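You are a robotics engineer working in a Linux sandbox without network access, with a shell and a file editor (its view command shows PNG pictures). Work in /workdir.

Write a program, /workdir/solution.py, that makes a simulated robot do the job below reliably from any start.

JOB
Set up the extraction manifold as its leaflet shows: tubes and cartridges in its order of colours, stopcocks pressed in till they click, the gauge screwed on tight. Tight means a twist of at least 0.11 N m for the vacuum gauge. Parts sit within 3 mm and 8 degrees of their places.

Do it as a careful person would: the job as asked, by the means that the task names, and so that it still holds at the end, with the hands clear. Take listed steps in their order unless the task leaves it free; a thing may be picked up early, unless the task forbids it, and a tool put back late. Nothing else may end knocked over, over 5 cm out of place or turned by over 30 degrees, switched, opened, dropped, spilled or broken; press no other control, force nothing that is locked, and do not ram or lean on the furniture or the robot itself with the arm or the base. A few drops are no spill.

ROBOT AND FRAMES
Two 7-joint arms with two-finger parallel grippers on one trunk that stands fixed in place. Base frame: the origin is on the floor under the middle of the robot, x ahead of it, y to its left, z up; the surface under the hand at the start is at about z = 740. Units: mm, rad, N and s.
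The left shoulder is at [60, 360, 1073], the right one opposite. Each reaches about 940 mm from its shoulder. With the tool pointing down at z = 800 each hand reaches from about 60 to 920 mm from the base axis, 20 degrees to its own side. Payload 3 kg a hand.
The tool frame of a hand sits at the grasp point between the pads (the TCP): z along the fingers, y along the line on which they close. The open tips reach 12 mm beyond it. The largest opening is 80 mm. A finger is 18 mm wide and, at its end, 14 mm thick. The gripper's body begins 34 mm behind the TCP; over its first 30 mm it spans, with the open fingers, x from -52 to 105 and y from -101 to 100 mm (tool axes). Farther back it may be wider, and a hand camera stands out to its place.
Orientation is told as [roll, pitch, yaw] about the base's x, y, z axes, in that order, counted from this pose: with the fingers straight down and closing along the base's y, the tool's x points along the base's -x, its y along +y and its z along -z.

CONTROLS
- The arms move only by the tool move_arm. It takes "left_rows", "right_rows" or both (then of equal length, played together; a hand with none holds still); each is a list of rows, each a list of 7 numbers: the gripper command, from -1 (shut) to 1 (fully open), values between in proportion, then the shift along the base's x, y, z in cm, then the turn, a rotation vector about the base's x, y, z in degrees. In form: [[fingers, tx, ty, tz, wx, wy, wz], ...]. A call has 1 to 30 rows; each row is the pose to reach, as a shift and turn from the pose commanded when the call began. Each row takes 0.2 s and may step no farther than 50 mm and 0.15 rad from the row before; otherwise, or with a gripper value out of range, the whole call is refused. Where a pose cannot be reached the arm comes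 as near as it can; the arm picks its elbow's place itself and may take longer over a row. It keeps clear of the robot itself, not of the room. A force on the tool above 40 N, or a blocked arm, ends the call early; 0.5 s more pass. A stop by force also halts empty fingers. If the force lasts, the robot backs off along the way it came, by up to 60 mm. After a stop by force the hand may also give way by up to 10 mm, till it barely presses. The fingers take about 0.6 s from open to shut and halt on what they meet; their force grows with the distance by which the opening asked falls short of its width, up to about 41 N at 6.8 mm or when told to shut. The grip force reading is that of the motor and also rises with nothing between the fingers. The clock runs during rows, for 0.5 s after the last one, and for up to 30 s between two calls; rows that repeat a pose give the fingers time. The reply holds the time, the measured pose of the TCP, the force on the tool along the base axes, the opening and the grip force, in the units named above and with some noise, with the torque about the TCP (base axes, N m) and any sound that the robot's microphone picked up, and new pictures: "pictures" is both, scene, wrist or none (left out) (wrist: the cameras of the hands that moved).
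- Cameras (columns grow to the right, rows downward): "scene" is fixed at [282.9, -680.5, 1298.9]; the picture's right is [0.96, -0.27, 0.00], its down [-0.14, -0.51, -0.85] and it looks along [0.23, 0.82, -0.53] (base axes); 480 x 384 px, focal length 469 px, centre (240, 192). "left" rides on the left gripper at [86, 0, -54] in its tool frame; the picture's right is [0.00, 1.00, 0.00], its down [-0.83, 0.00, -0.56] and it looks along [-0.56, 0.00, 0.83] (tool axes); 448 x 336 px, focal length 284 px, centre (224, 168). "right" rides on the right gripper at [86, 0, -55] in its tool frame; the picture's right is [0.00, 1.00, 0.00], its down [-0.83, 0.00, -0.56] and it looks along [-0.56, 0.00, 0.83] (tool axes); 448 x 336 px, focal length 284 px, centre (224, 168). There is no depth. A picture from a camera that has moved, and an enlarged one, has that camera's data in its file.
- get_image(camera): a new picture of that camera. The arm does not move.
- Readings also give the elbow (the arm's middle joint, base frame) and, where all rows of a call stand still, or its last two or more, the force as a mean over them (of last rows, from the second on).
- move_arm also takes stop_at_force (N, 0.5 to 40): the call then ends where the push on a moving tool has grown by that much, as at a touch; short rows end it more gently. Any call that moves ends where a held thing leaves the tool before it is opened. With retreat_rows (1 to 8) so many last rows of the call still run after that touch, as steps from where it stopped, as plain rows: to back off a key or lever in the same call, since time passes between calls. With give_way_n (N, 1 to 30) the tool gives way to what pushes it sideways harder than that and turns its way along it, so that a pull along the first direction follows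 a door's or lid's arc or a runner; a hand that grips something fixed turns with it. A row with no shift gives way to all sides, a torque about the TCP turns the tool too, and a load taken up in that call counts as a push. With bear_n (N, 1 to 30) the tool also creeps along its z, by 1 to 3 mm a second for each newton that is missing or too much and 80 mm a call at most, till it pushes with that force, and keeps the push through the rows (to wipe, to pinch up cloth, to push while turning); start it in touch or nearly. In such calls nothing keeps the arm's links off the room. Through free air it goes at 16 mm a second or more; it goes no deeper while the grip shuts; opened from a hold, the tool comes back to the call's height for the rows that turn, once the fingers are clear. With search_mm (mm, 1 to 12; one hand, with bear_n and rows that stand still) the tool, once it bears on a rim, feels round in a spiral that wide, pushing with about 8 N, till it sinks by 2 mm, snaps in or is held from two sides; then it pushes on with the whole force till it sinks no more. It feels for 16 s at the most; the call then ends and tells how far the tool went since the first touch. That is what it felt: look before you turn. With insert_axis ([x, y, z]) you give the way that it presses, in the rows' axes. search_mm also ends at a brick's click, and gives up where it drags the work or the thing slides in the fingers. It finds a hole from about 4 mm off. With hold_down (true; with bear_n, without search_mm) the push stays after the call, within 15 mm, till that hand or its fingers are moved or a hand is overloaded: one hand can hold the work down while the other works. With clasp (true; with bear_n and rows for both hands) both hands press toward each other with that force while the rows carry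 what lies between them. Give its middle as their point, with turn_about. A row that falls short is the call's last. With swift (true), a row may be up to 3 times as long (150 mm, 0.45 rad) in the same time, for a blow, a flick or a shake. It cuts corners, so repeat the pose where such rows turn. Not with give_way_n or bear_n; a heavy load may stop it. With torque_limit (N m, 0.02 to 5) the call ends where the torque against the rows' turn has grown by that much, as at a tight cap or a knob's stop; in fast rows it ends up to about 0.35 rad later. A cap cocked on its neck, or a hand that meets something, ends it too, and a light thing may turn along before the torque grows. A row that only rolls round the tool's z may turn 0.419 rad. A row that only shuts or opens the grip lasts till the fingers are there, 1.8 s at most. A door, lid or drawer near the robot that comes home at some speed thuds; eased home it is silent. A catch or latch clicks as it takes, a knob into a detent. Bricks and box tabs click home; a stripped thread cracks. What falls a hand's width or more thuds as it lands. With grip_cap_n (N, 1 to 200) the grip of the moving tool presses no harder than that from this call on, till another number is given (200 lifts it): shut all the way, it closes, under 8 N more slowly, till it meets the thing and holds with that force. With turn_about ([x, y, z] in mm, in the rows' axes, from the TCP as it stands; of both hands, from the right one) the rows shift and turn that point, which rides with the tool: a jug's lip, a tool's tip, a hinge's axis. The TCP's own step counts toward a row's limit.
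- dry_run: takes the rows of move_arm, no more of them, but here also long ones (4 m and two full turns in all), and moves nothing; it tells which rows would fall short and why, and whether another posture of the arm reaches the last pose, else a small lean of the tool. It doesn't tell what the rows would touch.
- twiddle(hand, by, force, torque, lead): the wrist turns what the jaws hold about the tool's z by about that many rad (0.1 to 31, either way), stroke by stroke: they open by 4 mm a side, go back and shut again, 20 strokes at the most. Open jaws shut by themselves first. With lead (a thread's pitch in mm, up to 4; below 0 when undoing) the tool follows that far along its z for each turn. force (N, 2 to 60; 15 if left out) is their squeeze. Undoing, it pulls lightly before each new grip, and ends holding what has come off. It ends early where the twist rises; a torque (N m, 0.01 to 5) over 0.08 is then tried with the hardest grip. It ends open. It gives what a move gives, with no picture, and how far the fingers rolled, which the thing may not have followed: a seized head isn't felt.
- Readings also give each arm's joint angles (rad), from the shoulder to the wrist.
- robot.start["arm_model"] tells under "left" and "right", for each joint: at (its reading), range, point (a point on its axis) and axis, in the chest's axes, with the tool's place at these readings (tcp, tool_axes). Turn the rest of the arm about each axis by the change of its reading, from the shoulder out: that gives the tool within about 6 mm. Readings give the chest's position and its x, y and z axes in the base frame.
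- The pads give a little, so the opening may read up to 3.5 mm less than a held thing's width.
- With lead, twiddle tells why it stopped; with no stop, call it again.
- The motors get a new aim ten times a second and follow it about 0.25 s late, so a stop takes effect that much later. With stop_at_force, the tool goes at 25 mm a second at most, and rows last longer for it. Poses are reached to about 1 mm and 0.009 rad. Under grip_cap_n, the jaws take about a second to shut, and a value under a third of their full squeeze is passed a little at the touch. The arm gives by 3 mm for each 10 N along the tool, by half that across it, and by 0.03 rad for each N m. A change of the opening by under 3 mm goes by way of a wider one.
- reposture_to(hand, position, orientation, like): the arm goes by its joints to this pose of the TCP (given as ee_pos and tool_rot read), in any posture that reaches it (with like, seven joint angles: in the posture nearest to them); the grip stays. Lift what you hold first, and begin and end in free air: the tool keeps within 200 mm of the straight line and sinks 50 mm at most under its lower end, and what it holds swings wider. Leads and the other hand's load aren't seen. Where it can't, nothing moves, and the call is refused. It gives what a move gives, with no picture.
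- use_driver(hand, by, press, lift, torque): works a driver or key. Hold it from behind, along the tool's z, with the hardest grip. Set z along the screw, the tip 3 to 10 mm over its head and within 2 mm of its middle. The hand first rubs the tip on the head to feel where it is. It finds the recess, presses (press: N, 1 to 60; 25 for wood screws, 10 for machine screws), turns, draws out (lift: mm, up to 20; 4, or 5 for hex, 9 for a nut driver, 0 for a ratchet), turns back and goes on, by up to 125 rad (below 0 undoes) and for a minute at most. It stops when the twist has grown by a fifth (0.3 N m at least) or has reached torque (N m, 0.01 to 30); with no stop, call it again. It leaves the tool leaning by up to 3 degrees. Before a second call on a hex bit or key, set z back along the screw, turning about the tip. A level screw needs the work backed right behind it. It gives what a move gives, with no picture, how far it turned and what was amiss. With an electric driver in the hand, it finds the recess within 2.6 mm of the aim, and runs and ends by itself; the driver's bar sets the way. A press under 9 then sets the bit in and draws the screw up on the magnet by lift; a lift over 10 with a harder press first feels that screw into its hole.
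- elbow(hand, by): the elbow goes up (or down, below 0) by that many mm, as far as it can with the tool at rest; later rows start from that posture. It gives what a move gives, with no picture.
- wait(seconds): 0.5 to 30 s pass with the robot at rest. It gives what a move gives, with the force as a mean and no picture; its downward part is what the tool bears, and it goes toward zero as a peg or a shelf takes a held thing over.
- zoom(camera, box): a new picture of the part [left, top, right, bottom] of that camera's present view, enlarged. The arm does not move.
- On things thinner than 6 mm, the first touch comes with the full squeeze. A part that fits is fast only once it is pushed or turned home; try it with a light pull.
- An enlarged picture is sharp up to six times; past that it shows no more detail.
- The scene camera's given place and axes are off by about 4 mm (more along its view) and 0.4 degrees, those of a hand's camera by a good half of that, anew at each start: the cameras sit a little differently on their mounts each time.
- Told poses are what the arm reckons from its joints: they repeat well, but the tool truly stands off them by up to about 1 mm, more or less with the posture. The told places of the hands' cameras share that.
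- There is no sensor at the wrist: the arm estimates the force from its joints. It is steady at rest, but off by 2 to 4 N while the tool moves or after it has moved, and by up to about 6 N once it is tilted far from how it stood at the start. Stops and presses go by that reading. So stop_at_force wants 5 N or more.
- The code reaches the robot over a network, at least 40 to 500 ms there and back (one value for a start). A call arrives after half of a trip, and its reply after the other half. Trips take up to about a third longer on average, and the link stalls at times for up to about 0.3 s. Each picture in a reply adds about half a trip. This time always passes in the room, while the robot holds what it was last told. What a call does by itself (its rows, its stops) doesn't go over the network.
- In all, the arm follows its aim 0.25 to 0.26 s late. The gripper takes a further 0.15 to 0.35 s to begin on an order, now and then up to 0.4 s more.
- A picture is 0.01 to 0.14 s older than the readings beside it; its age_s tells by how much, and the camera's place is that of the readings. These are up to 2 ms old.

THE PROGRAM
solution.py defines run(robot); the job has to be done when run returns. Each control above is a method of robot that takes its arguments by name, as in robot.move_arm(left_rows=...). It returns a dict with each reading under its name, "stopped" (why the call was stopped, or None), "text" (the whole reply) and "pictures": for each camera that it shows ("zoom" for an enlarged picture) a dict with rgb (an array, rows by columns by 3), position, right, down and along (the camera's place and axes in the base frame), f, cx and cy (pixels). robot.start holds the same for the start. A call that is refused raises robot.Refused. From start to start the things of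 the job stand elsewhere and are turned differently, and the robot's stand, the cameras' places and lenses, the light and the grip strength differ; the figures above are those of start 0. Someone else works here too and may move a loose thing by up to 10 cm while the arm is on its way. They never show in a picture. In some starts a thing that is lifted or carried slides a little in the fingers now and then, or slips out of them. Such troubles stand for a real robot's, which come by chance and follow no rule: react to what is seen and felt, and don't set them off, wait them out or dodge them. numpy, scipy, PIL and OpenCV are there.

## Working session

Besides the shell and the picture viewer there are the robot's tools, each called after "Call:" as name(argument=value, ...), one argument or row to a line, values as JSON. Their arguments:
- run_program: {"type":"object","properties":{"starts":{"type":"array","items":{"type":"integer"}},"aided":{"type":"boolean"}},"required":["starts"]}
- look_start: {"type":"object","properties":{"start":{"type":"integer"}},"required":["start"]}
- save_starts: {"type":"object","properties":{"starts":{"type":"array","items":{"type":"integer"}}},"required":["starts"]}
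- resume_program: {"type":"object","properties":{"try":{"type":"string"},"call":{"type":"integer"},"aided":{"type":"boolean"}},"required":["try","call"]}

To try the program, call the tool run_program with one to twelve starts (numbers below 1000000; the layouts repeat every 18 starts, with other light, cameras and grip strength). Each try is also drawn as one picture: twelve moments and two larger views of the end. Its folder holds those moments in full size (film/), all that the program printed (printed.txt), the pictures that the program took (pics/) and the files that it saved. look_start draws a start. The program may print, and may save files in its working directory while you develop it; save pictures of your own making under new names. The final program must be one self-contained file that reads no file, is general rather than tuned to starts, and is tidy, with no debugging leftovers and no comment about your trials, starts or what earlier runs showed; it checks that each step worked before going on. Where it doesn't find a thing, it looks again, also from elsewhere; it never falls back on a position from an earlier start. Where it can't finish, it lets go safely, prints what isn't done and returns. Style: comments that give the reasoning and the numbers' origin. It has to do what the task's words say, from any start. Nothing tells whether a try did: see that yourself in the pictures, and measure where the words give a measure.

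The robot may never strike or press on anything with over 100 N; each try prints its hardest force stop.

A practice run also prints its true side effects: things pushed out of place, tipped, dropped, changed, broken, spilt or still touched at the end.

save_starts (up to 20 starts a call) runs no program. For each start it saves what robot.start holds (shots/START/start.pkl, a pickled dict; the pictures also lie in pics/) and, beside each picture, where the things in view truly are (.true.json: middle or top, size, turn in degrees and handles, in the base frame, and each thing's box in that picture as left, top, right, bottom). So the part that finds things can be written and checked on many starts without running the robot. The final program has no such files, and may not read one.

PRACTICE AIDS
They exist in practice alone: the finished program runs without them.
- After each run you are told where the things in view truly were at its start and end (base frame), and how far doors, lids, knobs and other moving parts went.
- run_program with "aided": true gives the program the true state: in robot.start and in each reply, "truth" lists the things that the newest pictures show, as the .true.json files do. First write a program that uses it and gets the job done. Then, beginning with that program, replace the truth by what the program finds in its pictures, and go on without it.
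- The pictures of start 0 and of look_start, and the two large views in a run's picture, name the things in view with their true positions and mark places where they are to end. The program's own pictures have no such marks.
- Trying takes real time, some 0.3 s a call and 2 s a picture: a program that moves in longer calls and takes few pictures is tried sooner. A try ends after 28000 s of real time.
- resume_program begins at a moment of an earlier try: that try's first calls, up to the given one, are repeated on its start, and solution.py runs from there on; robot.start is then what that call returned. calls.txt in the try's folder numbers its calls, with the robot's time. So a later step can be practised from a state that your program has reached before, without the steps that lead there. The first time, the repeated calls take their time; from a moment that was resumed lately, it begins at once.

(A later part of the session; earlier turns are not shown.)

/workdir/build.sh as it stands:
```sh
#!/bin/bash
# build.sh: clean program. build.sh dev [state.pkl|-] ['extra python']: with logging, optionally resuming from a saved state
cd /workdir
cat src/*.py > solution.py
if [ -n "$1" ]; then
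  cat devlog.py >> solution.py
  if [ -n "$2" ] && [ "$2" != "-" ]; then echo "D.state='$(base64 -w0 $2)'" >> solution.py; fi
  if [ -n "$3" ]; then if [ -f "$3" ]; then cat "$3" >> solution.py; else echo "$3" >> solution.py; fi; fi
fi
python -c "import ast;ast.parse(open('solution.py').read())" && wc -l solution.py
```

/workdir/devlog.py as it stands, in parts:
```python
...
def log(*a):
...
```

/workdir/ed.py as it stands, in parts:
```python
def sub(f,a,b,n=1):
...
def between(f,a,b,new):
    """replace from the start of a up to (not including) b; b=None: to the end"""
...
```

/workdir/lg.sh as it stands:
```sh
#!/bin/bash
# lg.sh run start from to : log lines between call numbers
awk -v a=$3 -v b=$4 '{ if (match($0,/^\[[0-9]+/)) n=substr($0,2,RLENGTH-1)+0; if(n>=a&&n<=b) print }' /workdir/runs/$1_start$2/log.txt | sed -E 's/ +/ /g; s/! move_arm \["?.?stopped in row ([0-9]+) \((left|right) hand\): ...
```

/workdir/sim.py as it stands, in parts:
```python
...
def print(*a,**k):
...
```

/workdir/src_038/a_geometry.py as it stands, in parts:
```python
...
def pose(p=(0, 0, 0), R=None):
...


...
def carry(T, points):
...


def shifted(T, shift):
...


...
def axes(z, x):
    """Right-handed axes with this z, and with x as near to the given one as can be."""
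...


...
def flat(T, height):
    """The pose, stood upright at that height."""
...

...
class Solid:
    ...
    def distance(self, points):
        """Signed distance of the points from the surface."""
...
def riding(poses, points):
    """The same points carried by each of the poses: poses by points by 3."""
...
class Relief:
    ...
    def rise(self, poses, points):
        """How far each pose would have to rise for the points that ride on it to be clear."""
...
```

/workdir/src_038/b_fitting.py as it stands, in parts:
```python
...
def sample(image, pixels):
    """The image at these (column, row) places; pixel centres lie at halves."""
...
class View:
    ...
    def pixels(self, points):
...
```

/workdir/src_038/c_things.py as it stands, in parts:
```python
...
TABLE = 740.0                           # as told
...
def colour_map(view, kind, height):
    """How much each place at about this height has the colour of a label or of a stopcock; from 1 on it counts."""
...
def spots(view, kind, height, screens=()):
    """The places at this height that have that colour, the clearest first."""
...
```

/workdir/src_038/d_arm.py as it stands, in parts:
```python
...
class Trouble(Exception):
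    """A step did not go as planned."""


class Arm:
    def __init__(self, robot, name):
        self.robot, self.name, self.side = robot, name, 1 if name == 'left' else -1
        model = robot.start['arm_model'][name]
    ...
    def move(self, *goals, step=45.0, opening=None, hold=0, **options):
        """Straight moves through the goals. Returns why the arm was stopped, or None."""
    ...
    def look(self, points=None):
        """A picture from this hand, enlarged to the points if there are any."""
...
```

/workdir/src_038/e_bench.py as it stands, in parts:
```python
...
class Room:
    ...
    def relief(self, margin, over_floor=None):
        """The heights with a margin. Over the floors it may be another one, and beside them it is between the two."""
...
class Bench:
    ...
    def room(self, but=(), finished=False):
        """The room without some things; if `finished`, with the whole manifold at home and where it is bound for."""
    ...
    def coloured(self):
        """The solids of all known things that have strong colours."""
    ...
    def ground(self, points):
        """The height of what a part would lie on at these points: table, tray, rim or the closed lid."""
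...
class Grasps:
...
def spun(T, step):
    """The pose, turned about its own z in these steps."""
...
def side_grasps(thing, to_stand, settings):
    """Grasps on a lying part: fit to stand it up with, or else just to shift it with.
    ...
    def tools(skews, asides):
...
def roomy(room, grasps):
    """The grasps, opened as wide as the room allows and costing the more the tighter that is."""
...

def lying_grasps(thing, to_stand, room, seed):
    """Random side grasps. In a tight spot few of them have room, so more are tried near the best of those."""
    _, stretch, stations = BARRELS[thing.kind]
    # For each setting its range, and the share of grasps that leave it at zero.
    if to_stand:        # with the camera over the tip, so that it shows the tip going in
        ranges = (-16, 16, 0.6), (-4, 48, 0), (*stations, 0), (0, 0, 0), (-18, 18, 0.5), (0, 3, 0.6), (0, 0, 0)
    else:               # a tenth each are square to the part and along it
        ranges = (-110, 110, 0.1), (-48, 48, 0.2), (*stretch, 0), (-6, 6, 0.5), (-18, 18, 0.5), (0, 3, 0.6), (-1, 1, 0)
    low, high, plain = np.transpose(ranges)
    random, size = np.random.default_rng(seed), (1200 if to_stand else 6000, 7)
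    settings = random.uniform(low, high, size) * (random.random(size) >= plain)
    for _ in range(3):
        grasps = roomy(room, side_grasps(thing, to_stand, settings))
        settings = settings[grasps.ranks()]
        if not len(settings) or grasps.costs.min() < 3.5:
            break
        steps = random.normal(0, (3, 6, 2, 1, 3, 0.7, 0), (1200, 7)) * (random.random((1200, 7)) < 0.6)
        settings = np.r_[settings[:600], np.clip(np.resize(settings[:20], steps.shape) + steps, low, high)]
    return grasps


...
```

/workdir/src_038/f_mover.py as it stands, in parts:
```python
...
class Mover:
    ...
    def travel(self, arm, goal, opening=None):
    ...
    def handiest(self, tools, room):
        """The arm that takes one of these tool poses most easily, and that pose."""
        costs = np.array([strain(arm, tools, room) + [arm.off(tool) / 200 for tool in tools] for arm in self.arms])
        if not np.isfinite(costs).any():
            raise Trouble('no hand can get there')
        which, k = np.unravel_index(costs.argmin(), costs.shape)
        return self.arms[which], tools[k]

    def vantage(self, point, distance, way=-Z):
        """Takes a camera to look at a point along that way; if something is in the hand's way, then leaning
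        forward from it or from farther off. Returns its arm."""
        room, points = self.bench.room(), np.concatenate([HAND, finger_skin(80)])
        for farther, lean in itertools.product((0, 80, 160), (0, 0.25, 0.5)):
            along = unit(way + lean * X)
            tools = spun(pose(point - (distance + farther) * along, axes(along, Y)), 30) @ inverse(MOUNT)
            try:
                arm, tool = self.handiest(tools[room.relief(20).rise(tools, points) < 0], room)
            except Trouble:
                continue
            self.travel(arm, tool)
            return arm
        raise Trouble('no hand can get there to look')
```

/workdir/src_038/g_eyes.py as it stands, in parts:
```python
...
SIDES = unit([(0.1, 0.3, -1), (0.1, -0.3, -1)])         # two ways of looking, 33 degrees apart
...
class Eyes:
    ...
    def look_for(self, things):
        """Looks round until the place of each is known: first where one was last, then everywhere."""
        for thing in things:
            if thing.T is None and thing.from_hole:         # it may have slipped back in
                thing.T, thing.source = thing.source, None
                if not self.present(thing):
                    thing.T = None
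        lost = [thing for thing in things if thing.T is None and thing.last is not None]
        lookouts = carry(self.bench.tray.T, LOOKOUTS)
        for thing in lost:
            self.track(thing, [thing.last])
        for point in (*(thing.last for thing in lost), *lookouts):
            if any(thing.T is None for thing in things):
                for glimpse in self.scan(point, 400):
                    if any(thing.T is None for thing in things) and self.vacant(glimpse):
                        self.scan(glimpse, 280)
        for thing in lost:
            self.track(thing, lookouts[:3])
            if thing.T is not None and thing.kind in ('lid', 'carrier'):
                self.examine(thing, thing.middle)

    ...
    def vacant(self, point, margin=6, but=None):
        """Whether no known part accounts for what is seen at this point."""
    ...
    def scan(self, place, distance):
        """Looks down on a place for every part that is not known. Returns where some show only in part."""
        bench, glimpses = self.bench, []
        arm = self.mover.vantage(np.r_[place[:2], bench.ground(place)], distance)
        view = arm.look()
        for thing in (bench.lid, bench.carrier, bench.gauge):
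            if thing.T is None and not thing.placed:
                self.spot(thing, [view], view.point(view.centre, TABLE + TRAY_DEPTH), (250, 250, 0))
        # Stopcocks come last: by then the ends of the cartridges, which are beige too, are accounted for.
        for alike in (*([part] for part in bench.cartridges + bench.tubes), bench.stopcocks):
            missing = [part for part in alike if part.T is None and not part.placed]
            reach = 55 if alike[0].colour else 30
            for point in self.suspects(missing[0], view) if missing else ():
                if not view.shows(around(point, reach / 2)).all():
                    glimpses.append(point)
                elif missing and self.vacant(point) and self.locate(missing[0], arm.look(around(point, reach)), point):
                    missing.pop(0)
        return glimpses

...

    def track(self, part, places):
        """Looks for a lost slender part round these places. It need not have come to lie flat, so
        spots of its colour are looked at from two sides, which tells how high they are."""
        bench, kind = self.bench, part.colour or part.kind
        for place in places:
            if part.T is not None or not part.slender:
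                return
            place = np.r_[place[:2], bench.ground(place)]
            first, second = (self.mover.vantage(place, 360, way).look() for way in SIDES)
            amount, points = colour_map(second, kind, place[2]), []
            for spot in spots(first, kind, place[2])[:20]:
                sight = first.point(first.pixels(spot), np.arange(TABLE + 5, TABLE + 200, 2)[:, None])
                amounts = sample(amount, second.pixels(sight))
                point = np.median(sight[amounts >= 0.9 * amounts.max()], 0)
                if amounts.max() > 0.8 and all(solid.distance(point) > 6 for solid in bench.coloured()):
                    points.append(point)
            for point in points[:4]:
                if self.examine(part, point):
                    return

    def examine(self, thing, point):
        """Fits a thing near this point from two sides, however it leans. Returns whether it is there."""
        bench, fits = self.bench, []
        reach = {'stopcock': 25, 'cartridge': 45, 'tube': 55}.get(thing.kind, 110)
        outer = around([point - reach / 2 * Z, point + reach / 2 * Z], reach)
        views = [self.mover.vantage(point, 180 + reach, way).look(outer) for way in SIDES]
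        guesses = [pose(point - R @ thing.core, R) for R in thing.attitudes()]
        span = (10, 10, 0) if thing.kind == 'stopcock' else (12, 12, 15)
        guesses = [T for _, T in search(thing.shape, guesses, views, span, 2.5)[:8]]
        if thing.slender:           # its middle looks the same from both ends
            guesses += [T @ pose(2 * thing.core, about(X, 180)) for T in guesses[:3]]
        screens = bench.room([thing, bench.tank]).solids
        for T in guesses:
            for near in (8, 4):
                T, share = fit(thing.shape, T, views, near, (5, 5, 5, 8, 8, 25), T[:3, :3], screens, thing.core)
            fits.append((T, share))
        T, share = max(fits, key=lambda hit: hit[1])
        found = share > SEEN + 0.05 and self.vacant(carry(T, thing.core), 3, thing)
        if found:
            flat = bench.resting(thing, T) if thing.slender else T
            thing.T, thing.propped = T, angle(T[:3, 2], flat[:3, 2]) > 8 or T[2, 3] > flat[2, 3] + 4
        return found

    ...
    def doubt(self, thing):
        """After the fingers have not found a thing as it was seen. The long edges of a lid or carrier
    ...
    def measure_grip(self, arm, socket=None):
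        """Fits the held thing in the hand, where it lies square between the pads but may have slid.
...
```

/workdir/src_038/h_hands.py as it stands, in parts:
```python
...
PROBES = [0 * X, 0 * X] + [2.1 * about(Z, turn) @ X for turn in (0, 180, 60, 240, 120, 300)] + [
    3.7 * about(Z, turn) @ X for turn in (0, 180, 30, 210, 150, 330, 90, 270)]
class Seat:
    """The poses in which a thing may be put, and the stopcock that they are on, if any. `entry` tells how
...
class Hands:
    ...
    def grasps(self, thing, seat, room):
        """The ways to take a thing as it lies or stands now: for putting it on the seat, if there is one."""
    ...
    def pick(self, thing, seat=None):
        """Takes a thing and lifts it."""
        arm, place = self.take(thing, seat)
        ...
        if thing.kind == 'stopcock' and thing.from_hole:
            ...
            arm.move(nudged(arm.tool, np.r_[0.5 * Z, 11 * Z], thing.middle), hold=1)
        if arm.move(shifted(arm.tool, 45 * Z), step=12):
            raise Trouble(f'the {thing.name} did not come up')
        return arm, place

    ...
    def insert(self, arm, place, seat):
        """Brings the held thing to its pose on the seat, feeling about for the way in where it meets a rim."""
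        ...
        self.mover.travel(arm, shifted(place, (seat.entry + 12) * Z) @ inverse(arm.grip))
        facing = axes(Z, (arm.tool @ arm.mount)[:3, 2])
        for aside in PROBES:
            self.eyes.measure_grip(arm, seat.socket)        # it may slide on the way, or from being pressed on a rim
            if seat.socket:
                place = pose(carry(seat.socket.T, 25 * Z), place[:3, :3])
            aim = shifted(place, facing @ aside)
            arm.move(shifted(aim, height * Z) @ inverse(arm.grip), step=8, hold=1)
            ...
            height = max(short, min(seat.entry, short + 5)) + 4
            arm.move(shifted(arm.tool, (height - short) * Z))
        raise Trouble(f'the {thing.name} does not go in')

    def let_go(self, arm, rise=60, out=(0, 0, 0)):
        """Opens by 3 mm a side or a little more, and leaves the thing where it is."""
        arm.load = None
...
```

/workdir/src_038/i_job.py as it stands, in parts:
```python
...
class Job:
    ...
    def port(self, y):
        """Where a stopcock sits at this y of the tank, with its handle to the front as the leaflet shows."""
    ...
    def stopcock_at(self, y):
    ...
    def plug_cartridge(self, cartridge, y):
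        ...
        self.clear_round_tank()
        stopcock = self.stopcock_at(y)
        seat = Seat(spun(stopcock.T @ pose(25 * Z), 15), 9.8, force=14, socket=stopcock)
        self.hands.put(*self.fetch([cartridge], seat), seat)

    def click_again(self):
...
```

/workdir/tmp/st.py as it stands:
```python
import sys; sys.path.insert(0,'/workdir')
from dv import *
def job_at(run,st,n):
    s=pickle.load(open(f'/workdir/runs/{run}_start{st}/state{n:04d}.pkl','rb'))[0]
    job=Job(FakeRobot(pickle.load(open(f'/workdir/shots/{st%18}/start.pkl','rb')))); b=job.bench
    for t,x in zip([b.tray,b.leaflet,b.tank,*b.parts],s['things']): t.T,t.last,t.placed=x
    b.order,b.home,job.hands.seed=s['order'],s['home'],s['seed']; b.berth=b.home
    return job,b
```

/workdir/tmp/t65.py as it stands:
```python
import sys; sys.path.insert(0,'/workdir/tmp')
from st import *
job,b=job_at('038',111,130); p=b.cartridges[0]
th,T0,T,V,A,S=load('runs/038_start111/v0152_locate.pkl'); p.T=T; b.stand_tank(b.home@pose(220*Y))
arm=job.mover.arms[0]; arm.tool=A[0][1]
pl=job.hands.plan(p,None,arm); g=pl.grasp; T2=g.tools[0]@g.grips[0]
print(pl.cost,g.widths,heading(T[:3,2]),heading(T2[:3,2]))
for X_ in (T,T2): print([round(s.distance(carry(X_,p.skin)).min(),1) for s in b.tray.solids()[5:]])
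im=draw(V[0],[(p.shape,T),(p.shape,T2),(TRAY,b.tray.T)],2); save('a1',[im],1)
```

```bash
cd /workdir; ./lg.sh 038 108 474 727 170 | grep -v "^\[[0-9]* [0-9]*s\] touch" | sed -E 's/green cartridge/gc/; s/z\[.*gap/ gap/' | head -120
```

```text
[474 1252s] measure yellow cartridge [0.62] moved [0.2 -1. -0.3] [-0. 0. 0.] at [551. 136. 945.] tilt 0
[474 1252s] STEP plug_cartridge green -29.0 state473 cpu 326 pics 102
[474 1252s] PICK gc
[479 1279s] locate gc [0.71, 0.36] True p [468. -164. 755.] at [472. -153. 755.] tilt 88
[479 1279s] grasp gc right cost 5.9 toolz [0.19 0.54 -0.82] w 22 axis [-0.8 -0. -0.6] at [37.2 0. 40.]
[484 1290s] holds right p[464.7 -177.1 810.5]  gap 14.0 gf 27.3
[485 1290s] grip gc [0.79, 0.79] slid [1.6 0.1 -1.7] [-0. 1. 0.] at [471. -152. 802.] tilt 88 
[489 1303s] grip gc [0.75, 0.75, 0.37] slid [-0.3 -0.3 0.3] [0. 0. 0.] at [551. 80. 966.] tilt 0 socket [0. -0.5 -2.] at [546. 79. 898.] tilt 0
[491 1307s] lower gc off [0.5 -1. 11.8] right p[555.7 70.8 977.5]  gap 14.0 gf 27.5
[493 1308s] grip gc [0.79, 0.79, 0.35] slid [-0. -0. 0.] [0. 0. -0.] at [550. 79. 957.] tilt 0 socket [-0.2 0.6 0.5] at [545. 79. 898.] tilt 0
[495 1312s] lower gc off [1.1 -1.2 11.6] right p[556. 71.1 977.7]  gap 14.0 gf 27.4
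[497 1313s] grip gc [0.78, 0.78, 0.37] slid [0. -0. -0.] [0. 0. -0.] at [551. 79. 957.] tilt 0 socket [-0.7 0.2 -0.4] at [545. 80. 898.] tilt 0
[499 1317s] lower gc off [-0. 0.3 13.9] right p[553.1 74.3 979.6]  gap 14.0 gf 27.2
[501 1318s] grip gc [0.77, 0.77, 0.37] slid [0.2 -0. -0.2] [-0. 1. 0.] at [549. 81. 957.] tilt 1 socket [-0.2 0.6 -0.4] at [545. 80. 897.] tilt 0
[503 1322s] lower gc off [1. -0.8 12.6] right p[556.3 70.5 977.8]  gap 14.0 gf 27.5
[505 1323s] grip gc [0.75, 0.75, 0.37] slid [-0.3 -0. 0.2] [-0. -1. 0.] at [551. 79. 956.] tilt 1 socket [-0.3 0.8 0.1] at [544. 81. 898.] tilt 0
[507 1327s] lower gc off [-0.5 0. 14.1] right p[551.3 73.5 979.5]  gap 14.0 gf 27.0
[509 1328s] grip gc [0.75, 0.75, 0.39] slid [0.2 -0. -0.2] [0. 1. -0.] at [547. 80. 957.] tilt 1 socket [-0.4 0.2 -0.5] at [544. 81. 897.] tilt 0
[511 1331s] lower gc off [0.6 0.1 14.6] right p[556.1 74.3 979.5]  gap 14.0 gf 27.0
[513 1332s] grip gc [0.73, 0.73, 0.39] slid [-0.4 -0. 0.3] [0. -1. -0.] at [551. 82. 958.] tilt 1 socket [0.5 0.5 -0.1] at [544. 82. 897.] tilt 0
[515 1336s] lower gc off [-0.4 1. 14.7] right p[552.8 73.2 979.5]  gap 14.0 gf 26.6
[517 1337s] grip gc [0.78, 0.78, 0.37] slid [0.3 0.1 -0.3] [-0. 1. 0.] at [548. 79. 957.] tilt 1 socket [-0.8 -0. -0.4] at [544. 82. 897.] tilt 0
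[519 1341s] lower gc off [-0.2 0.6 15.2] right p[553.9 76.7 979.6]  gap 14.0 gf 27.4
[521 1342s] grip gc [0.76, 0.76, 0.41] slid [0.1 -0. -0.1] [0. 1. -0.] at [550. 83. 957.] tilt 1 socket [-0. 0.1 0.5] at [544. 82. 897.] tilt 0
[523 1347s] lower gc off [-0. 0.1 4.8] right p[551.2 77.6 969.6]  gap 14.0 gf 27.4
[527 1352s] measure gc [0.15] moved [0. 0. 0.] [0. 0. 0.] at [551. 79. 945.] tilt 0
[530 1361s] measure gc [0.15] moved [0. 0. 0.] [0. 0. 0.] at [551. 79. 945.] tilt 0
[532 1364s] measure gc [0.19] moved [0. 0. 0.] [0. 0. 0.] at [551. 79. 945.] tilt 0
[532 1364s] TROUBLE the gc is not where it should be
[545 1402s] EXAMINE gc [0.26, 0.57, 0.07, 0.38, 0.27, 0.28, 0.45, 0.31, 0.16, 0.18, 0.08] True p [468. 61. 763.] at [469. 60. 754.] tilt 88 
[545 1402s] DRAG to [2. 220.]
[554 1461s] dragged right p[551.2 210.6 814.6]  gap 11.9 gf 27.3
[559 1473s] ELBOW right planned/before/after z [1257. 1229. 1252.] [1.1 0.7 -0.3 1.3 0.5 1.1 -0.1] tool off 0.5
[560 1473s] measure tank [0.49] moved [1. 1.9 0.] [-0. -0. -1.] at [553. 301. 812.] tilt 0
[562 1478s] SHIFT gc
[562 1478s] PICK gc
[564 1487s] ELBOW right planned/before/after z [1362. 1297. 1359.] [-0.3 -0.7 -0.3 2.6 -0.2 1.3 -0.4] tool off 0.8
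[566 1491s] locate gc [0.64, 0.26] True p [469. 71. 755.] at [468. 60. 755.] tilt 88
[566 1491s] grasp gc left cost 2.6 toolz [0.01 0.3 -0.95] w 26 axis [0.96 -0. 0.26] at [-29.4 0. 0.9]
[571 1502s] holds left p[468.2 59.7 808.8]  gap 14.0 gf 26.7
[573 1513s] lower gc off [0.2 -0.9 -1.2] left p[456.1 522.7 758.1]  gap 14.0 gf 27.2
[578 1521s] locate gc [0.67, 0.32] True p [447. 528. 750.] at [456. 522. 749.] tilt 87
[578 1521s] DRAG to [0. 0.]
[585 1544s] dragged right p[549.1 -9.4 815.3]  gap 11.9 gf 26.7
[590 1554s] measure tank [0.52] moved [-0.7 0. 0.] [0. 0. 0.] at [549. 79. 812.] tilt 0
[592 1558s] PICK gc
[596 1574s] locate gc [0.71, 0.38] True p [447. 528. 749.] at [457. 522. 748.] tilt 88
[596 1574s] grasp gc left cost 2.8 toolz [0.53 -0.33 -0.78] w 26 axis [-0.76 0. -0.65] at [33. 0. 41.3]
[601 1584s] holds left p[437.3 534.3 803.2]  gap 14.0 gf 26.6
[602 1584s] grip gc [0.78, 0.78] slid [-0.1 -0.3 -0.3] [0. 1. -0.] at [457. 522. 793.] tilt 88 
[606 1599s] grip gc [0.66, 0.66, 0.02] slid [-0. 0.2 0.] [0. 0. -0.] at [547. 82. 964.] tilt 1 socket [0. 0. 0.] at [542. 83. 897.] tilt 0
[608 1602s] lower gc off [0.2 0.2 15.] left p[556.7 85.3 977.5]  gap 14.0 gf 26.4
[610 1604s] grip gc [0.65, 0.65, 0.02] slid [-0. 0.1 0.] [-0. -0. -0.] at [547. 83. 958.] tilt 0 socket [0. 0. 0.] at [542. 83. 897.] tilt 0
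[612 1607s] lower gc off [0.6 0.2 15.] left p[556.9 85.3 977.6]  gap 14.0 gf 26.9
[614 1608s] grip gc [0.68, 0.68, 0.02] slid [0. 0. -0.] [0. 0. -0.] at [547. 83. 958.] tilt 0 socket [0. 0. 0.] at [542. 83. 897.] tilt 0
[616 1612s] lower gc off [0.2 -0.5 15.2] left p[554.5 84.5 977.7]  gap 14.0 gf 27.8
[618 1613s] grip gc [0.68, 0.69, 0.02] slid [0. -0.1 -0.1] [-0. 0. 0.] at [545. 82. 957.] tilt 1 socket [0. 0. 0.] at [542. 83. 897.] tilt 0
[620 1617s] lower gc off [0.3 0.3 15.1] left p[558.6 85.9 977.6]  gap 14.0 gf 27.0
[622 1618s] grip gc [0.67, 0.67, 0.02] slid [-0. -0. 0.] [-0. -0. 0.] at [549. 83. 957.] tilt 0 socket [0. 0. 0.] at [542. 83. 897.] tilt 0
[624 1622s] lower gc off [0.2 0.1 15.2] left p[556. 83.2 977.7]  gap 14.0 gf 27.0
[626 1623s] grip gc [0.68, 0.68, 0.02] slid [-0. 0. 0.] [0. 0. -0.] at [546. 81. 957.] tilt 0 socket [0. 0. 0.] at [542. 83. 897.] tilt 0
[628 1627s] lower gc off [0.3 -0.5 15.] left p[557.2 86.7 977.5]  gap 14.0 gf 27.0
[630 1628s] grip gc [0.66, 0.66, 0.02] slid [-0. 0.1 0.] [0. -0. -0.] at [548. 84. 958.] tilt 0 socket [0. 0. 0.] at [542. 83. 897.] tilt 0
[632 1632s] lower gc off [0.3 0.2 15.] left p[558.1 84. 977.5]  gap 14.0 gf 27.3
[634 1633s] grip gc [0.66, 0.66, 0.02] slid [0. 0.1 -0.] [0. -0. -0.] at [549. 82. 958.] tilt 0 socket [0. 0. 0.] at [542. 83. 897.] tilt 0
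[636 1638s] lower gc off [-0.2 0.2 5.1] left p[555. 86.8 967.6]  gap 14.0 gf 27.2
[638 1642s] ! move_arm ['heard: thud']
[640 1643s] measure gc [0.18] moved [0. 0. 0.] [0. 0. 0.] at [547. 83. 942.] tilt 0
[643 1652s] measure gc [0.21] moved [0. 0. 0.] [0. 0. 0.] at [547. 83. 942.] tilt 0
[645 1655s] measure gc [0.17] moved [0. 0. 0.] [0. 0. 0.] at [547. 83. 942.] tilt 0
[645 1655s] TROUBLE the gc is not where it should be
[655 1680s] EXAMINE gc [0.52, 0.34, 0.14, 0.43, 0.32, 0.26, 0.18, 0.29, 0.17, 0.25, 0.15] True p [460. 35. 756.] at [461. 36. 753.] tilt 89 
[655 1680s] SHIFT gc
[655 1680s] PICK gc
[659 1718s] locate gc [0.66, 0.38] True p [464. 46. 754.] at [459. 34. 756.] tilt 90
[659 1718s] grasp gc right cost 7.3 toolz [0.2 0.17 -0.97] w 40 axis [-0.97 -0. 0.25] at [25.5 0. 2.3]
[664 1730s] holds right p[455.7 30.5 808.6]  gap 14.3 gf 27.0
[667 1744s] ELBOW right planned/before/after z [1346. 1321. 1340.] [-0.6 0.4 0.5 2.6 0.2 0.3 -2.] tool off 0.9
[668 1746s] lower gc off [0. -0.1 0.4] right p[471.5 -345.3 761.3]  gap 14.3 gf 27.4
[673 1756s] locate gc [0.74, 0.35] True p [469. -331. 752.] at [468. -335. 748.] tilt 87
[673 1756s] PICK gc
[675 1762s] locate gc [0.7, 0.38] True p [466. -325. 749.] at [468. -335. 749.] tilt 88
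[675 1762s] grasp gc right cost 2.3 toolz [0.1 -0.6 -0.79] w 26 axis [-0.77 0. -0.64] at [35.4 0. 41.7]
[680 1773s] holds right p[463. -310.7 803.6]  gap 14.0 gf 27.1
[681 1773s] grip gc [0.59, 0.59] slid [0.1 -0.4 0.] [1. 0. -1.] at [467. -336. 793.] tilt 88 
[684 1782s] ELBOW right planned/before/after z [1292. 1235. 1287.] [0.2 0.6 0.4 1.6 0.6 1.3 -2.1] tool off 0.2
[685 1782s] grip gc [0.77, 0.77, 0.35] slid [-0.1 -0.1 0.3] [-0. -0. 0.] at [547. 83. 963.] tilt 1 socket [-0.7 -1.8 -1.6] at [542. 81. 896.] tilt 0
[687 1786s] lower gc off [0.5 -0.2 16.2] right p[553.8 73.4 979.4]  gap 14.0 gf 27.5
[689 1786s] grip gc [0.77, 0.77, 0.36] slid [0. 0.3 -0.2] [-1. 0. 1.] at [546. 80. 958.] tilt 1 socket [0.2 -0.1 0.4] at [542. 81. 896.] tilt 0
[691 1790s] lower gc off [0.5 -0.5 16.] right p[554. 73.2 979.5]  gap 14.0 gf 27.0
[693 1791s] grip gc [0.78, 0.78, 0.36] slid [-0.1 -0. 0.1] [-0. -0. 0.] at [547. 81. 958.] tilt 0 socket [0.3 -0.1 -0.1] at [542. 80. 896.] tilt 0
[695 1795s] lower gc off [0.2 0. 16.1] right p[552.5 75. 979.5]  gap 14.0 gf 27.1
[697 1796s] grip gc [0.78, 0.78, 0.36] slid [0.1 -0. -0.1] [0. 0. -0.] at [546. 82. 958.] tilt 0 socket [0. -0.2 0.3] at [542. 80. 896.] tilt 0
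[699 1800s] lower gc off [0.5 -0.6 14.] right p[555.7 71.2 977.7]  gap 14.0 gf 27.4
[701 1801s] grip gc [0.81, 0.81, 0.36] slid [0.2 -0.1 -0.2] [0. 1. -0.] at [548. 79. 956.] tilt 1 socket [-0.4 -0. 0.7] at [542. 80. 897.] tilt 0
[703 1806s] lower gc off [0.3 -0.3 14.9] right p[551.6 72.1 979.]  gap 14.0 gf 26.8
[705 1806s] grip gc [0.76, 0.76, 0.36] slid [-0.1 0.1 0.1] [-0. -1. -0.] at [544. 80. 958.] tilt 1 socket [0.2 0.1 -0.4] at [542. 80. 896.] tilt 0
[707 1810s] lower gc off [0.2 0. 15.5] right p[555.9 73.8 979.3]  gap 14.0 gf 27.3
[709 1811s] grip gc [0.78, 0.78, 0.36] slid [-0.1 0. 0.1] [-0. -0. 0.] at [549. 81. 958.] tilt 1 socket [-0.3 -0.2 0.2] at [541. 80. 897.] tilt 0
[711 1815s] lower gc off [-0.3 -0. 15.2] right p[552.6 70.9 979.3]  gap 14.0 gf 26.8
[713 1816s] grip gc [0.77, 0.77, 0.39] slid [-0.1 -0. 0.1] [-0. -0. 0.] at [546. 78. 958.] tilt 0 socket [0.3 0.3 -0.2] at [542. 81. 896.] tilt 0
[715 1820s] lower gc off [0.4 -0.2 15.3] right p[554.4 75.3 979.3]  gap 14.0 gf 27.6
[717 1821s] grip gc [0.78, 0.78, 0.37] slid [0.1 0. -0.1] [0. 0. -0.] at [547. 82. 958.] tilt 0 socket [-0.3 -0.2 -0.1] at [541. 80. 896.] tilt 0
[719 1825s] lower gc off [0.6 -0. 15.5] right p[551. 75.9 979.4]  gap 14.0 gf 27.0
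[721 1826s] grip gc [0.76, 0.76, 0.37] slid [0.1 -0. -0.1] [-0. 0. 0.] at [544. 83. 958.] tilt 0 socket [0.3 -0. -0.3] at [542. 80. 896.] tilt 0
[723 1831s] lower gc off [0.1 0.2 5.9] right p[556.2 70.8 969.4]  gap 14.0 gf 26.7
[727 1836s] measure gc [0.66] moved [2.1 -4.6 1.9] [0. 0. 0.] at [549. 78. 944.] tilt 0
[727 1836s] STEP plug_cartridge red 69.0 state726 cpu 445 pics 158
[727 1836s] PICK red cartridge
```

```bash
cd /workdir; cat > tmp/t70.py <<'EOF'
import glob,re,numpy as np
np.set_printoptions(precision=1,suppress=True,linewidth=200)
from collections import Counter
C=Counter()
for d in sorted(glob.glob('runs/03[48]_start*')):
    for blk in open(d+'/log.txt').read().split('PICK ')[1:]:
        name=blk.split('\n')[0]
        if 'grip' not in blk: continue
        R=re.findall(r'lower [\w ]+ off \[(.*?)\] \w+ p\[(.*?)\]',blk)
        if not R: continue
        off=np.array([r[0].split() for r in R],float); p=np.array([r[1].split() for r in R],float)
        C[name.split()[-1],len(R)]+=1
        if len(R)>1 and np.abs(p[0,2]-p[-1,2])>3:
            print(d[5:],name,len(R),'defl',off[0,:2],'hole-aim1',p[-1,:2]-(p[0,:2]-off[0,:2]),'z',p[:,2]-p[-1,2])
print(sorted(C.items()))
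EOF
python3 tmp/t70.py
```

```text
034_start85 red cartridge 10 defl [-0.5  0.1] hole-aim1 [-1.3 -2.2] z [10.2 10.  10.2 10.  10.1  8.5  7.9  9.6  9.9  0. ]
034_start86 stopcock 3 defl [1.1 0.1] hole-aim1 [-1.7  0.4] z [3.8 3.5 0. ]
034_start86 stopcock 2 defl [-0.2 -0. ] hole-aim1 [-0.3  1. ] z [7.6 0. ]
034_start86 yellow cartridge 4 defl [ 0.5 -0.1] hole-aim1 [ 1.3 -1.3] z [8.1 8.1 8.8 0. ]
034_start86 green cartridge 2 defl [ 1.4 -0.7] hole-aim1 [ 0.5 -0.3] z [8.1 0. ]
034_start88 stopcock 2 defl [0.6 0.1] hole-aim1 [0.2 0.6] z [7.6 0. ]
034_start88 yellow cartridge 7 defl [ 0.6 -0.2] hole-aim1 [-0.1 -2.4] z [ 8.5  8.3 10.2  7.9  8.8  8.7  0. ]
034_start89 stopcock 2 defl [0.4 0.3] hole-aim1 [ 0.1 -0.1] z [6.5 0. ]
034_start89 green cartridge 3 defl [ 0.  -0.1] hole-aim1 [-1.7  0.2] z [7.9 7.8 0. ]
034_start90 lid 17 defl [0.8 0. ] hole-aim1 [ 37.3 229.9] z [132.9 126.1 133.2 125.4 131.8 126.4 130.6 132.9 133.  125.9 133.3 126.3 130.3 132.6 131.  133.2   0. ]
034_start92 stopcock 6 defl [-0.6  0.2] hole-aim1 [-1.8  0.8] z [7.4 7.8 8.9 8.9 9.  0. ]
034_start92 stopcock 2 defl [-0.5 -0.6] hole-aim1 [-1.3 -0.3] z [6.8 0. ]
034_start92 stopcock 3 defl [0.8 0.2] hole-aim1 [-2.1  1.1] z [3.3 3.  0. ]
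034_start94 red cartridge 2 defl [-0.3  0.2] hole-aim1 [0.4 0.7] z [6.9 0. ]
034_start95 blue tube 2 defl [0.2 0.1] hole-aim1 [0.1 0.7] z [46.8  0. ]
034_start95 stopcock 2 defl [-0.2 -0.1] hole-aim1 [0.3 0.2] z [3.3 0. ]
038_start108 stopcock 2 defl [-0.2  0. ] hole-aim1 [-0.4  0.5] z [6.3 0. ]
038_start108 stopcock 2 defl [ 0.4 -0.4] hole-aim1 [-0.1  0.4] z [7.5 0. ]
038_start108 yellow cartridge 3 defl [-0.1 -0.3] hole-aim1 [-1.7 -0.1] z [8.2 7.2 0. ]
038_start108 green cartridge 9 defl [ 0.5 -1. ] hole-aim1 [-4.   5.8] z [ 7.9  8.1 10.   8.2  9.9  9.9  9.9 10.   0. ]
038_start108 green cartridge 8 defl [0.2 0.2] hole-aim1 [-1.5  1.7] z [ 9.9 10.  10.1 10.  10.1  9.9  9.9  0. ]
038_start108 green cartridge 10 defl [ 0.5 -0.2] hole-aim1 [ 2.9 -2.8] z [10.  10.1 10.1  8.3  9.6  9.9  9.9  9.9 10.   0. ]
038_start109 stopcock 5 defl [0.1 0.3] hole-aim1 [-1.9  0.1] z [3.5 2.9 3.  4.1 0. ]
038_start109 stopcock 2 defl [0.6 0.1] hole-aim1 [-0.5 -0.9] z [8.9 0. ]
038_start109 stopcock 3 defl [ 0.9 -0.3] hole-aim1 [-2.   2.2] z [4.1 4.  0. ]
038_start110 stopcock 8 defl [0.8 0.1] hole-aim1 [-2.1 -0.4] z [5.3 5.3 3.6 5.2 5.  4.8 5.1 0. ]
038_start110 stopcock 6 defl [-0.3 -0.5] hole-aim1 [-1.9  0.9] z [7.7 7.3 8.7 8.6 8.9 0. ]
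038_start110 stopcock 3 defl [ 0.2 -0.2] hole-aim1 [-1.3  1.3] z [4.1 4.2 0. ]
038_start110 stopcock 6 defl [-0.6 -0.1] hole-aim1 [-1.7  0.7] z [7.3 7.6 8.7 8.8 8.8 0. ]
038_start110 stopcock 11 defl [-1.2  1. ] hole-aim1 [-3.4  0.4] z [3.4 5.3 3.7 5.4 5.8 5.4 5.5 5.5 3.7 5.4 0. ]
038_start110 stopcock 6 defl [ 0.8 -0.6] hole-aim1 [-2.2  0.7] z [9.  8.9 8.7 8.7 8.9 0. ]
038_start111 stopcock 2 defl [0.  0.2] hole-aim1 [-0.6  0.2] z [3.1 0. ]
038_start116 carrier 2 defl [-0.5  0.6] hole-aim1 [-0.3  0.8] z [121.4   0. ]
038_start116 stopcock 7 defl [ 1. -0.] hole-aim1 [-1.5 -1.5] z [9.4 9.6 9.3 7.5 9.2 9.4 0. ]
038_start116 stopcock 3 defl [0.2 0. ] hole-aim1 [-0.6 -2.6] z [4.4 4.4 0. ]
038_start116 stopcock 3 defl [0.9 0. ] hole-aim1 [ 0.3 -2.3] z [9.1 8.5 0. ]
038_start117 red tube 2 defl [0.3 0.7] hole-aim1 [-0.3 -1.5] z [44.1  0. ]
038_start117 green cartridge 2 defl [-0.1 -0.3] hole-aim1 [-0.5 -0.5] z [7.9 0. ]
038_start119 stopcock 2 defl [0.9 0.5] hole-aim1 [0.  0.2] z [7.6 0. ]
038_start119 red cartridge 9 defl [-1.3  0.2] hole-aim1 [ 8.5 -0.1] z [ 8.3  9.8  9.8  9.7 10.1 10.  10.1  9.8  0. ]
038_start119 red cartridge 4 defl [0.6 0.6] hole-aim1 [-1.3  0.1] z [ 9.9 10.   7.2  0. ]
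038_start120 green cartridge 7 defl [ 0.2 -0.6] hole-aim1 [-0.4 -3.7] z [ 9.1  9.9 10.1  8.2  9.9 10.2  0. ]
038_start122 stopcock 9 defl [ 0.4 -0.1] hole-aim1 [-1.5 -2.6] z [5.4 5.7 3.4 5.3 3.5 5.2 5.3 3.4 0. ]
038_start124 yellow cartridge 5 defl [ 0.8 -0.5] hole-aim1 [-2.2 -0.4] z [ 7.6  8.3 10.   8.3  0. ]
038_start124 red cartridge 2 defl [0.3 0.7] hole-aim1 [-0.1  0.4] z [8.5 0. ]
038_start124 blue cartridge 2 defl [ 0.5 -0. ] hole-aim1 [-0.4  0.4] z [7.7 0. ]
038_start125 stopcock 2 defl [ 0.  -0.6] hole-aim1 [-0.6  0.3] z [7.1 0. ]
038_start125 stopcock 4 defl [-0.2  0.5] hole-aim1 [-0.7 -1.9] z [7.5 6.7 9.  0. ]
[(('carrier', 1), 23), (('carrier', 2), 1), (('cartridge', 1), 70), (('cartridge', 2), 5), (('cartridge', 3), 2), (('cartridge', 4), 2), (('cartridge', 5), 1), (('cartridge', 7), 2), (('cartridge', 8), 1), (('cartridge', 9), 2), (('cartridge', 10), 2), (('gauge', 1), 21), (('lid', 1), 24), (('lid', 17), 1), (('stopcock', 1), 124), (('stopcock', 2), 25), (('stopcock', 3), 18), (('stopcock', 4), 1), (('stopcock', 5), 3), (('stopcock', 6), 4), (('stopcock', 7), 2), (('stopcock', 8), 3), (('stopcock', 9), 1), (('stopcock', 11), 1), (('tube', 1), 95), (('tube', 2), 2)]
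```

```bash
cd /workdir; cat > tmp/t71.py <<'EOF'
import glob,re,numpy as np
np.set_printoptions(precision=1,suppress=True,linewidth=200)
for d in sorted(glob.glob('runs/03[48]_start*')):
    for blk in open(d+'/log.txt').read().split('PICK ')[1:]:
        name=blk.split('\n')[0]
        R=re.findall(r'grip [\w ]+ (\[.*?\]) slid \[(.*?)\] \[(.*?)\]',blk)
        if len(R)<2: continue
        s=np.array([r[1].split()+r[2].split() for r in R],float)
        tot=s[2:].sum(0)
        if np.abs(tot[:3]).max()>0.9 or np.abs(tot[3:]).max()>2 or np.abs(s[1,:3]).max()>1.5:
            print(d[5:],name,len(R),'first',s[0],'second',s[1],'later sum',tot,'max',np.abs(s[2:]).max(0) if len(s)>2 else '')
EOF
python3 tmp/t71.py
```

```text
034_start86 red cartridge 2 first [ 0.3  0.2  0.  -1.   1.   1. ] second [ 1.6 -0.1  1.5  0.   0.  -1. ] later sum [0. 0. 0. 0. 0. 0.] max 
034_start88 carrier 2 first [-0.6  0.  -0.1 -0.   0.  -0. ] second [ 0.  -0.2  2.9  0.   0.   0. ] later sum [0. 0. 0. 0. 0. 0.] max 
034_start89 stopcock 4 first [ 0.1 -0.1 -0.   3.  -1.   2. ] second [-0.9 -0.1  0.6  0.  -1.   0. ] later sum [-0.6 -0.1  0.2  1.  -4.   3. ] max [0.6 0.1 0.2 1.  3.  2. ]
034_start90 lid 17 first [ 0.1  0.   0.6 -0.  -1.  -0. ] second [ 1.  -0.3  0.3  0.  -2.   0. ] later sum [ 1.1 -0.1 -0.6 -1.  -1.   0. ] max [1.3 0.5 0.3 1.  2.  1. ]
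034_start92 carrier 2 first [ 0.2  0.   0.1 -0.  -0.   0. ] second [ 0.9  0.2  4.4 -0.  -0.  -0. ] later sum [0. 0. 0. 0. 0. 0.] max 
034_start92 stopcock 2 first [ 0.2 -0.  -0.8  0.   1.   1. ] second [ 0.   0.2  1.6 -6.  -1.  -3. ] later sum [0. 0. 0. 0. 0. 0.] max 
034_start93 stopcock 2 first [-0.3  0.2 -0.4  1.  -1.   1. ] second [-1.8 -0.2  1.4  2.   0.   2. ] later sum [0. 0. 0. 0. 0. 0.] max 
034_start94 stopcock 3 first [ 0.2  0.  -0.3 -1.   1.  -1. ] second [0. 0. 0. 0. 0. 0.] later sum [ 0.4  0.5 -0.2 -3.   0.  -2. ] max [0.4 0.5 0.2 3.  0.  2. ]
038_start109 stopcock 4 first [-0.5 -0.1  0.6  1.  -0.   1. ] second [-0.7 -0.2  0.7  1.  -1.   1. ] later sum [-0.3 -0.1  0.1  0.  -3.   1. ] max [0.3 0.1 0.1 0.  2.  1. ]
038_start110 stopcock 12 first [-0.  -0.   0.5 -0.   0.   0. ] second [-0.6  0.1  0.6 -0.  -1.  -0. ] later sum [-1.5  0.1  0.8 -2.  -2.  -5. ] max [1.5 0.2 0.8 1.  2.  1. ]
038_start116 stopcock 6 first [-0.1 -0.1  0.6  2.  -1.   2. ] second [-0.3  0.   0.3 -0.  -1.  -0. ] later sum [-1.1 -0.2  0.5  0.  -3.   2. ] max [0.6 0.1 0.3 0.  2.  1. ]
038_start116 stopcock 8 first [-0.7  0.3  0.6 -0.  -2.   0. ] second [-0.3 -0.   0.1 -0.  -0.  -1. ] later sum [ 0.4 -0.1 -0.3  0.   4.   0. ] max [0.3 0.1 0.2 0.  2.  0. ]
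038_start116 green cartridge 2 first [ 0.4 -0.1 -0.7  0.   0.  -0. ] second [-0.4  0.1  1.7 -0.  -2.   0. ] later sum [0. 0. 0. 0. 0. 0.] max 
038_start117 red tube 3 first [-0.4  0.1  0.2 -0.  -1.  -0. ] second [-0.1 -0.   0.1 -0.   0.  -0. ] later sum [-1.   0.   1.1  0.   0.   0. ] max [1.  0.  1.1 0.  0.  0. ]
038_start119 stopcock 3 first [-0.6  0.  -0.4 -0.  -1.   1. ] second [ 0.9 -0.  -1.5 -1.  -0.  21. ] later sum [-0.7  0.   1.2  0.  -1.  -2. ] max [0.7 0.  1.2 0.  1.  2. ]
038_start119 red cartridge 10 first [ 1.1  0.1 -0.6 -0.   1.   0. ] second [ 0.   0.2 -0.4  0.  -2.  -0. ] later sum [ 1.3  0.2 -1.6  0.  -2.   0. ] max [0.4 0.1 0.4 0.  1.  0. ]
038_start122 stopcock 10 first [-0.6 -0.1 -0.5  3.   0.   3. ] second [ 0.  -0.1  0.   3.  -0.   2. ] later sum [-0.5  0.1  0.4  3.   0.   1. ] max [0.2 0.1 0.1 2.  0.  1. ]
```

```bash
cd /workdir; cat ed.py; sed -n 1,40p src/a_geometry.py; cat > tmp/e1.py <<'EOF'
import sys; sys.path.insert(0,'/workdir')
from ed import *
# non-cumulative fits while probing
sub('h','''        facing = axes(Z, (arm.tool @ arm.mount)[:3, 2])
        for aside in PROBES:
            self.eyes.measure_grip(arm, seat.socket)        # it may slide on the way, or from being pressed on a rim
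            if seat.socket:
                place = pose(carry(seat.socket.T, 25 * Z), place[:3, :3])
            aim''','''        self.eyes.measure_grip(arm, seat.socket)            # it may have slid on the way
        if seat.socket:
            place = pose(carry(seat.socket.T, 25 * Z), place[:3, :3])
        facing, grip = axes(Z, (arm.tool @ arm.mount)[:3, 2]), arm.grip
        for aside in PROBES:
            aim''')
sub('h','''            arm.move(shifted(arm.tool, (height - short) * Z))
''','''            arm.move(shifted(arm.tool, (height - short) * Z))
            # The rim may have shifted it. Fits that built on one another would creep along the line of sight.
            arm.grip, thing.T = grip, arm.tool @ grip
            self.eyes.measure_grip(arm)
''')
sub('i','''        stopcock = self.stopcock_at(y)
        seat = Seat(spun(stopcock.T''','''        stopcock = self.stopcock_at(y)
        # Where it was seen and where the lid has its port are about equally sure, so their mean is surer than either.
        stopcock.T = shifted(stopcock.T, (self.port(y) - stopcock.T)[:3, 3] / 2)
        seat = Seat(spun(stopcock.T''')
# guarded lift
sub('h','''        if arm.move(shifted(arm.tool, 45 * Z), step=12):
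            raise Trouble(f'the {thing.name} did not come up')
''','''        # A wedged part would tip the tray at 18 N. A first stop may be only the fingers leaving the ground.
        down = arm.tool
        if all(arm.move(shifted(down, 45 * Z), step=5, stop_at_force=12) for _ in range(2)):
            arm.move(down, step=2)
            self.let_go(arm)
            self.eyes.doubt(thing)
            raise Trouble(f'the {thing.name} did not come up')
''')
# squaring into things
sub('e','''def lying_grasps(thing, to_stand, room, seed):''','''def wedging(room, thing, grasps):
    """For each grasp, by how many mm the pads would swing the part deeper into something as they square it up."""
    skin, depths = thing.skin[::5], np.zeros(len(grasps))
    axes_ = np.abs(grasps.tools[:, :3, 1] @ thing.T[:3, 2])
    swung = np.isfinite(grasps.costs) & (axes_ < 0.9)           # held by its two ends, it stays as it lies
    now, later = carry(thing.T, skin), riding(grasps.tools[swung] @ grasps.grips[swung], skin)
    for solid in room.solids:
        before = solid.distance(now).min()
        if before < 35:
            after = solid.distance(np.concatenate([later, (now + later) / 2], 1)).min(1)
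            depths[swung] = np.maximum(depths[swung], min(before, 0) - after)
    return depths


def lying_grasps(thing, to_stand, room, seed):''')
sub('e','''        grasps = roomy(room, side_grasps(thing, to_stand, settings))
''','''        grasps = roomy(room, side_grasps(thing, to_stand, settings))
        grasps.costs = grasps.costs + 3 * wedging(room, thing, grasps)
''')
EOF
python3 tmp/e1.py; grep -n "def riding" -A6 src/a_geometry.py; grep -n "def distance" -A12 src/a_geometry.py
```

```text
def sub(f,a,b,n=1):
    f='/workdir/src/'+[x for x in __import__('os').listdir('/workdir/src') if x.startswith(f)][0] if len(f)==1 else f
    s=open(f).read(); assert s.count(a)>=1,(f,a); assert n is None or s.count(a)==n,(f,a,s.count(a)); open(f,'w').write(s.replace(a,b))
def between(f,a,b,new):
    """replace from the start of a up to (not including) b; b=None: to the end"""
    f='/workdir/src/'+[x for x in __import__('os').listdir('/workdir/src') if x.startswith(f)][0] if len(f)==1 else f
    s=open(f).read(); assert s.count(a)==1,(f,a,s.count(a)); i=s.index(a); j=len(s) if b is None else s.index(b,i+len(a)); open(f,'w').write(s[:i]+new+s[j:])
import itertools
import re

import cv2
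import numpy as np
from scipy.ndimage import maximum_filter1d
from scipy.spatial.transform import Rotation

# --------------------------------------------------------------------------------------------------
# Geometry. A pose is a 4 x 4 matrix; lengths are in mm, angles in degrees unless a name says rad.
# --------------------------------------------------------------------------------------------------

X, Y, Z = np.eye(3)
DOWN = np.diag([-1.0, 1.0, -1.0])       # the tool's axes when roll, pitch and yaw read zero


def unit(v):
    v = np.asarray(v, float)
    return v / np.maximum(np.linalg.norm(v, axis=-1, keepdims=True), 1e-12)


def about(axis, degrees):
    return Rotation.from_rotvec(unit(axis) * np.radians(degrees)).as_matrix()


def rotvec(R):
    return Rotation.from_matrix(R).as_rotvec()


def pose(p=(0, 0, 0), R=None):
    T = np.eye(4)
    T[:3, 3] = p
    if R is not None:
        T[:3, :3] = R
    return T


def inverse(T):
    return pose(-T[:3, :3].T @ T[:3, 3], T[:3, :3].T)

144:def riding(poses, points):
145-    """The same points carried by each of the poses: poses by points by 3."""
146-    return points @ poses[:, :3, :3].transpose(0, 2, 1) + poses[:, None, :3, 3]
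147-
148-
149-class Relief:
150-    """How high the solids stand over each square mm of the table.
89:    def distance(self, points):
90-        """Signed distance of the points from the surface."""
91-        q = np.abs((points - self.T[:3, 3]) @ self.T[:3, :3])
92-        if self.round:
93-            d = np.stack([np.hypot(q[..., 0], q[..., 1]) - self.half[0], q[..., 2] - self.half[2]], -1)
94-        else:
95-            d = q - self.half
96-        return np.sqrt((np.maximum(d, 0) ** 2).sum(-1)) + np.minimum(d.max(-1), 0)
97-
98-    def grown(self, margin):
99-        return Solid(self.T, np.maximum(self.half + margin, 0.01), self.round)
100-
101-    def span(self, starts, ways):
```

```bash
cd /workdir; cat > tmp/e2.py <<'EOF'
import sys; sys.path.insert(0,'/workdir')
from ed import *
sub('a','import re\n','import re\nfrom contextlib import suppress\n')
sub('d','''    """A step did not go as planned."""
''','''    """A step did not go as planned."""


class OutOfReach(Trouble):
    """No hand can take any of the poses that were asked for."""
''')
sub('f',"raise Trouble('no hand can get there')","raise OutOfReach('no hand can get there')")
between('f','''            try:
                arm, tool = self.handiest(tools[room''',None,'''            with suppress(OutOfReach):
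                arm, tool = self.handiest(tools[room.relief(20).rise(tools, points) < 0], room)
                self.travel(arm, tool)
                return arm
        raise OutOfReach('no hand can get there to look')
''')
sub('g','''            if any(thing.T is None for thing in things):
                for glimpse in self.scan(point, 400):
                    if any(thing.T is None for thing in things) and self.vacant(glimpse):
                        self.scan(glimpse, 280)
''','''            if any(thing.T is None for thing in things):
                for glimpse in self.scan(point, 400):
                    if any(thing.T is None for thing in things) and self.vacant(glimpse):
                        self.scan(glimpse, 280)
''')
sub('g','''        arm = self.mover.vantage(np.r_[place[:2], bench.ground(place)], distance)
        view = arm.look()
''','''        try:
            arm = self.mover.vantage(np.r_[place[:2], bench.ground(place)], distance)
        except OutOfReach:
            return []
        view = arm.look()
''')
between('g','    def track(self, part, places):','    def examine(self','''    def track(self, part, places):
        """Looks for a lost slender part round these places. It need not have come to lie flat."""
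        for place in places:
            with suppress(OutOfReach):
                for point in self.sightings(part, place)[:4] if part.T is None and part.slender else ():
                    if self.examine(part, point):
                        return

    def sightings(self, part, place):
        """Spots of the part's colour round a place, seen from two sides, which tells how high they are."""
        bench, kind = self.bench, part.colour or part.kind
        place = np.r_[place[:2], bench.ground(place)]
        first, second = (self.mover.vantage(place, 360, way).look() for way in SIDES)
        amount, points = colour_map(second, kind, place[2]), []
        for spot in spots(first, kind, place[2])[:20]:
            sight = first.point(first.pixels(spot), np.arange(TABLE + 5, TABLE + 200, 2)[:, None])
            amounts = sample(amount, second.pixels(sight))
            point = np.median(sight[amounts >= 0.9 * amounts.max()], 0)
            if amounts.max() > 0.8 and all(solid.distance(point) > 6 for solid in bench.coloured()):
                points.append(point)
        return points

''')
sub('g','''        views = [self.mover.vantage(point, 180 + reach, way).look(outer) for way in SIDES]
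''','''        try:
            views = [self.mover.vantage(point, 180 + reach, way).look(outer) for way in SIDES]
        except OutOfReach:
            return False
''')
sub('e','''    axes_ = np.abs(grasps.tools[:, :3, 1] @ thing.T[:3, 2])
    swung = np.isfinite(grasps.costs) & (axes_ < 0.9)           # held by its two ends, it stays as it lies
''','''    # One that is held by its two ends stays as it lies.
    swung = np.isfinite(grasps.costs) & (np.abs(grasps.tools[:, :3, 1] @ thing.T[:3, 2]) < 0.9)
''')
EOF
python3 tmp/e2.py; ./build.sh dev; time python3 tmp/t65.py; cat tmp/t64.py
```

```text
2467 solution.py
11.119688626756616 [38.88] -111.3130270051586 -148.49469582978347
[np.float64(15.7), np.float64(10.5), np.float64(106.5)]
[np.float64(-1.9), np.float64(-1.0), np.float64(95.0)]
import sys; sys.path.insert(0,'/workdir')
from dev import *
new=Room.relief
def old(self, margin, over_floor=None):
    over_floor = margin if over_floor is None else over_floor
    if (margin, over_floor) not in self.reliefs:
        solids = [solid.grown(margin) for solid in self.solids] + [solid.grown(over_floor) for solid in self.floors]
        self.reliefs[margin, over_floor] = Relief(solids, TABLE + over_floor)
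    return self.reliefs[margin, over_floor]
for i in range(int(sys.argv[1]),18,2):
    b,A,s=fake(i); job=Job(FakeRobot(s['start']))
    for x in (job,job.mover,job.eyes,job.hands): x.bench=b
    b.home=b.berth=b.tank.T; out=''
    for p in b.stopcocks+b.cartridges:
        if b.level(p.points(25)): continue
        c=[]
        for f in (old,new):
            Room.relief=f; c.append(job.shift_cost(p,b.room([p,b.tank,b.lid,b.carrier,*b.tubes])))
        out+=f' {p.kind[0]}{c[0]:.1f}>{c[1]:.1f}'
    print(i,out,flush=True)
real	0m5.715s
user	0m4.711s
sys	0m0.772s
```

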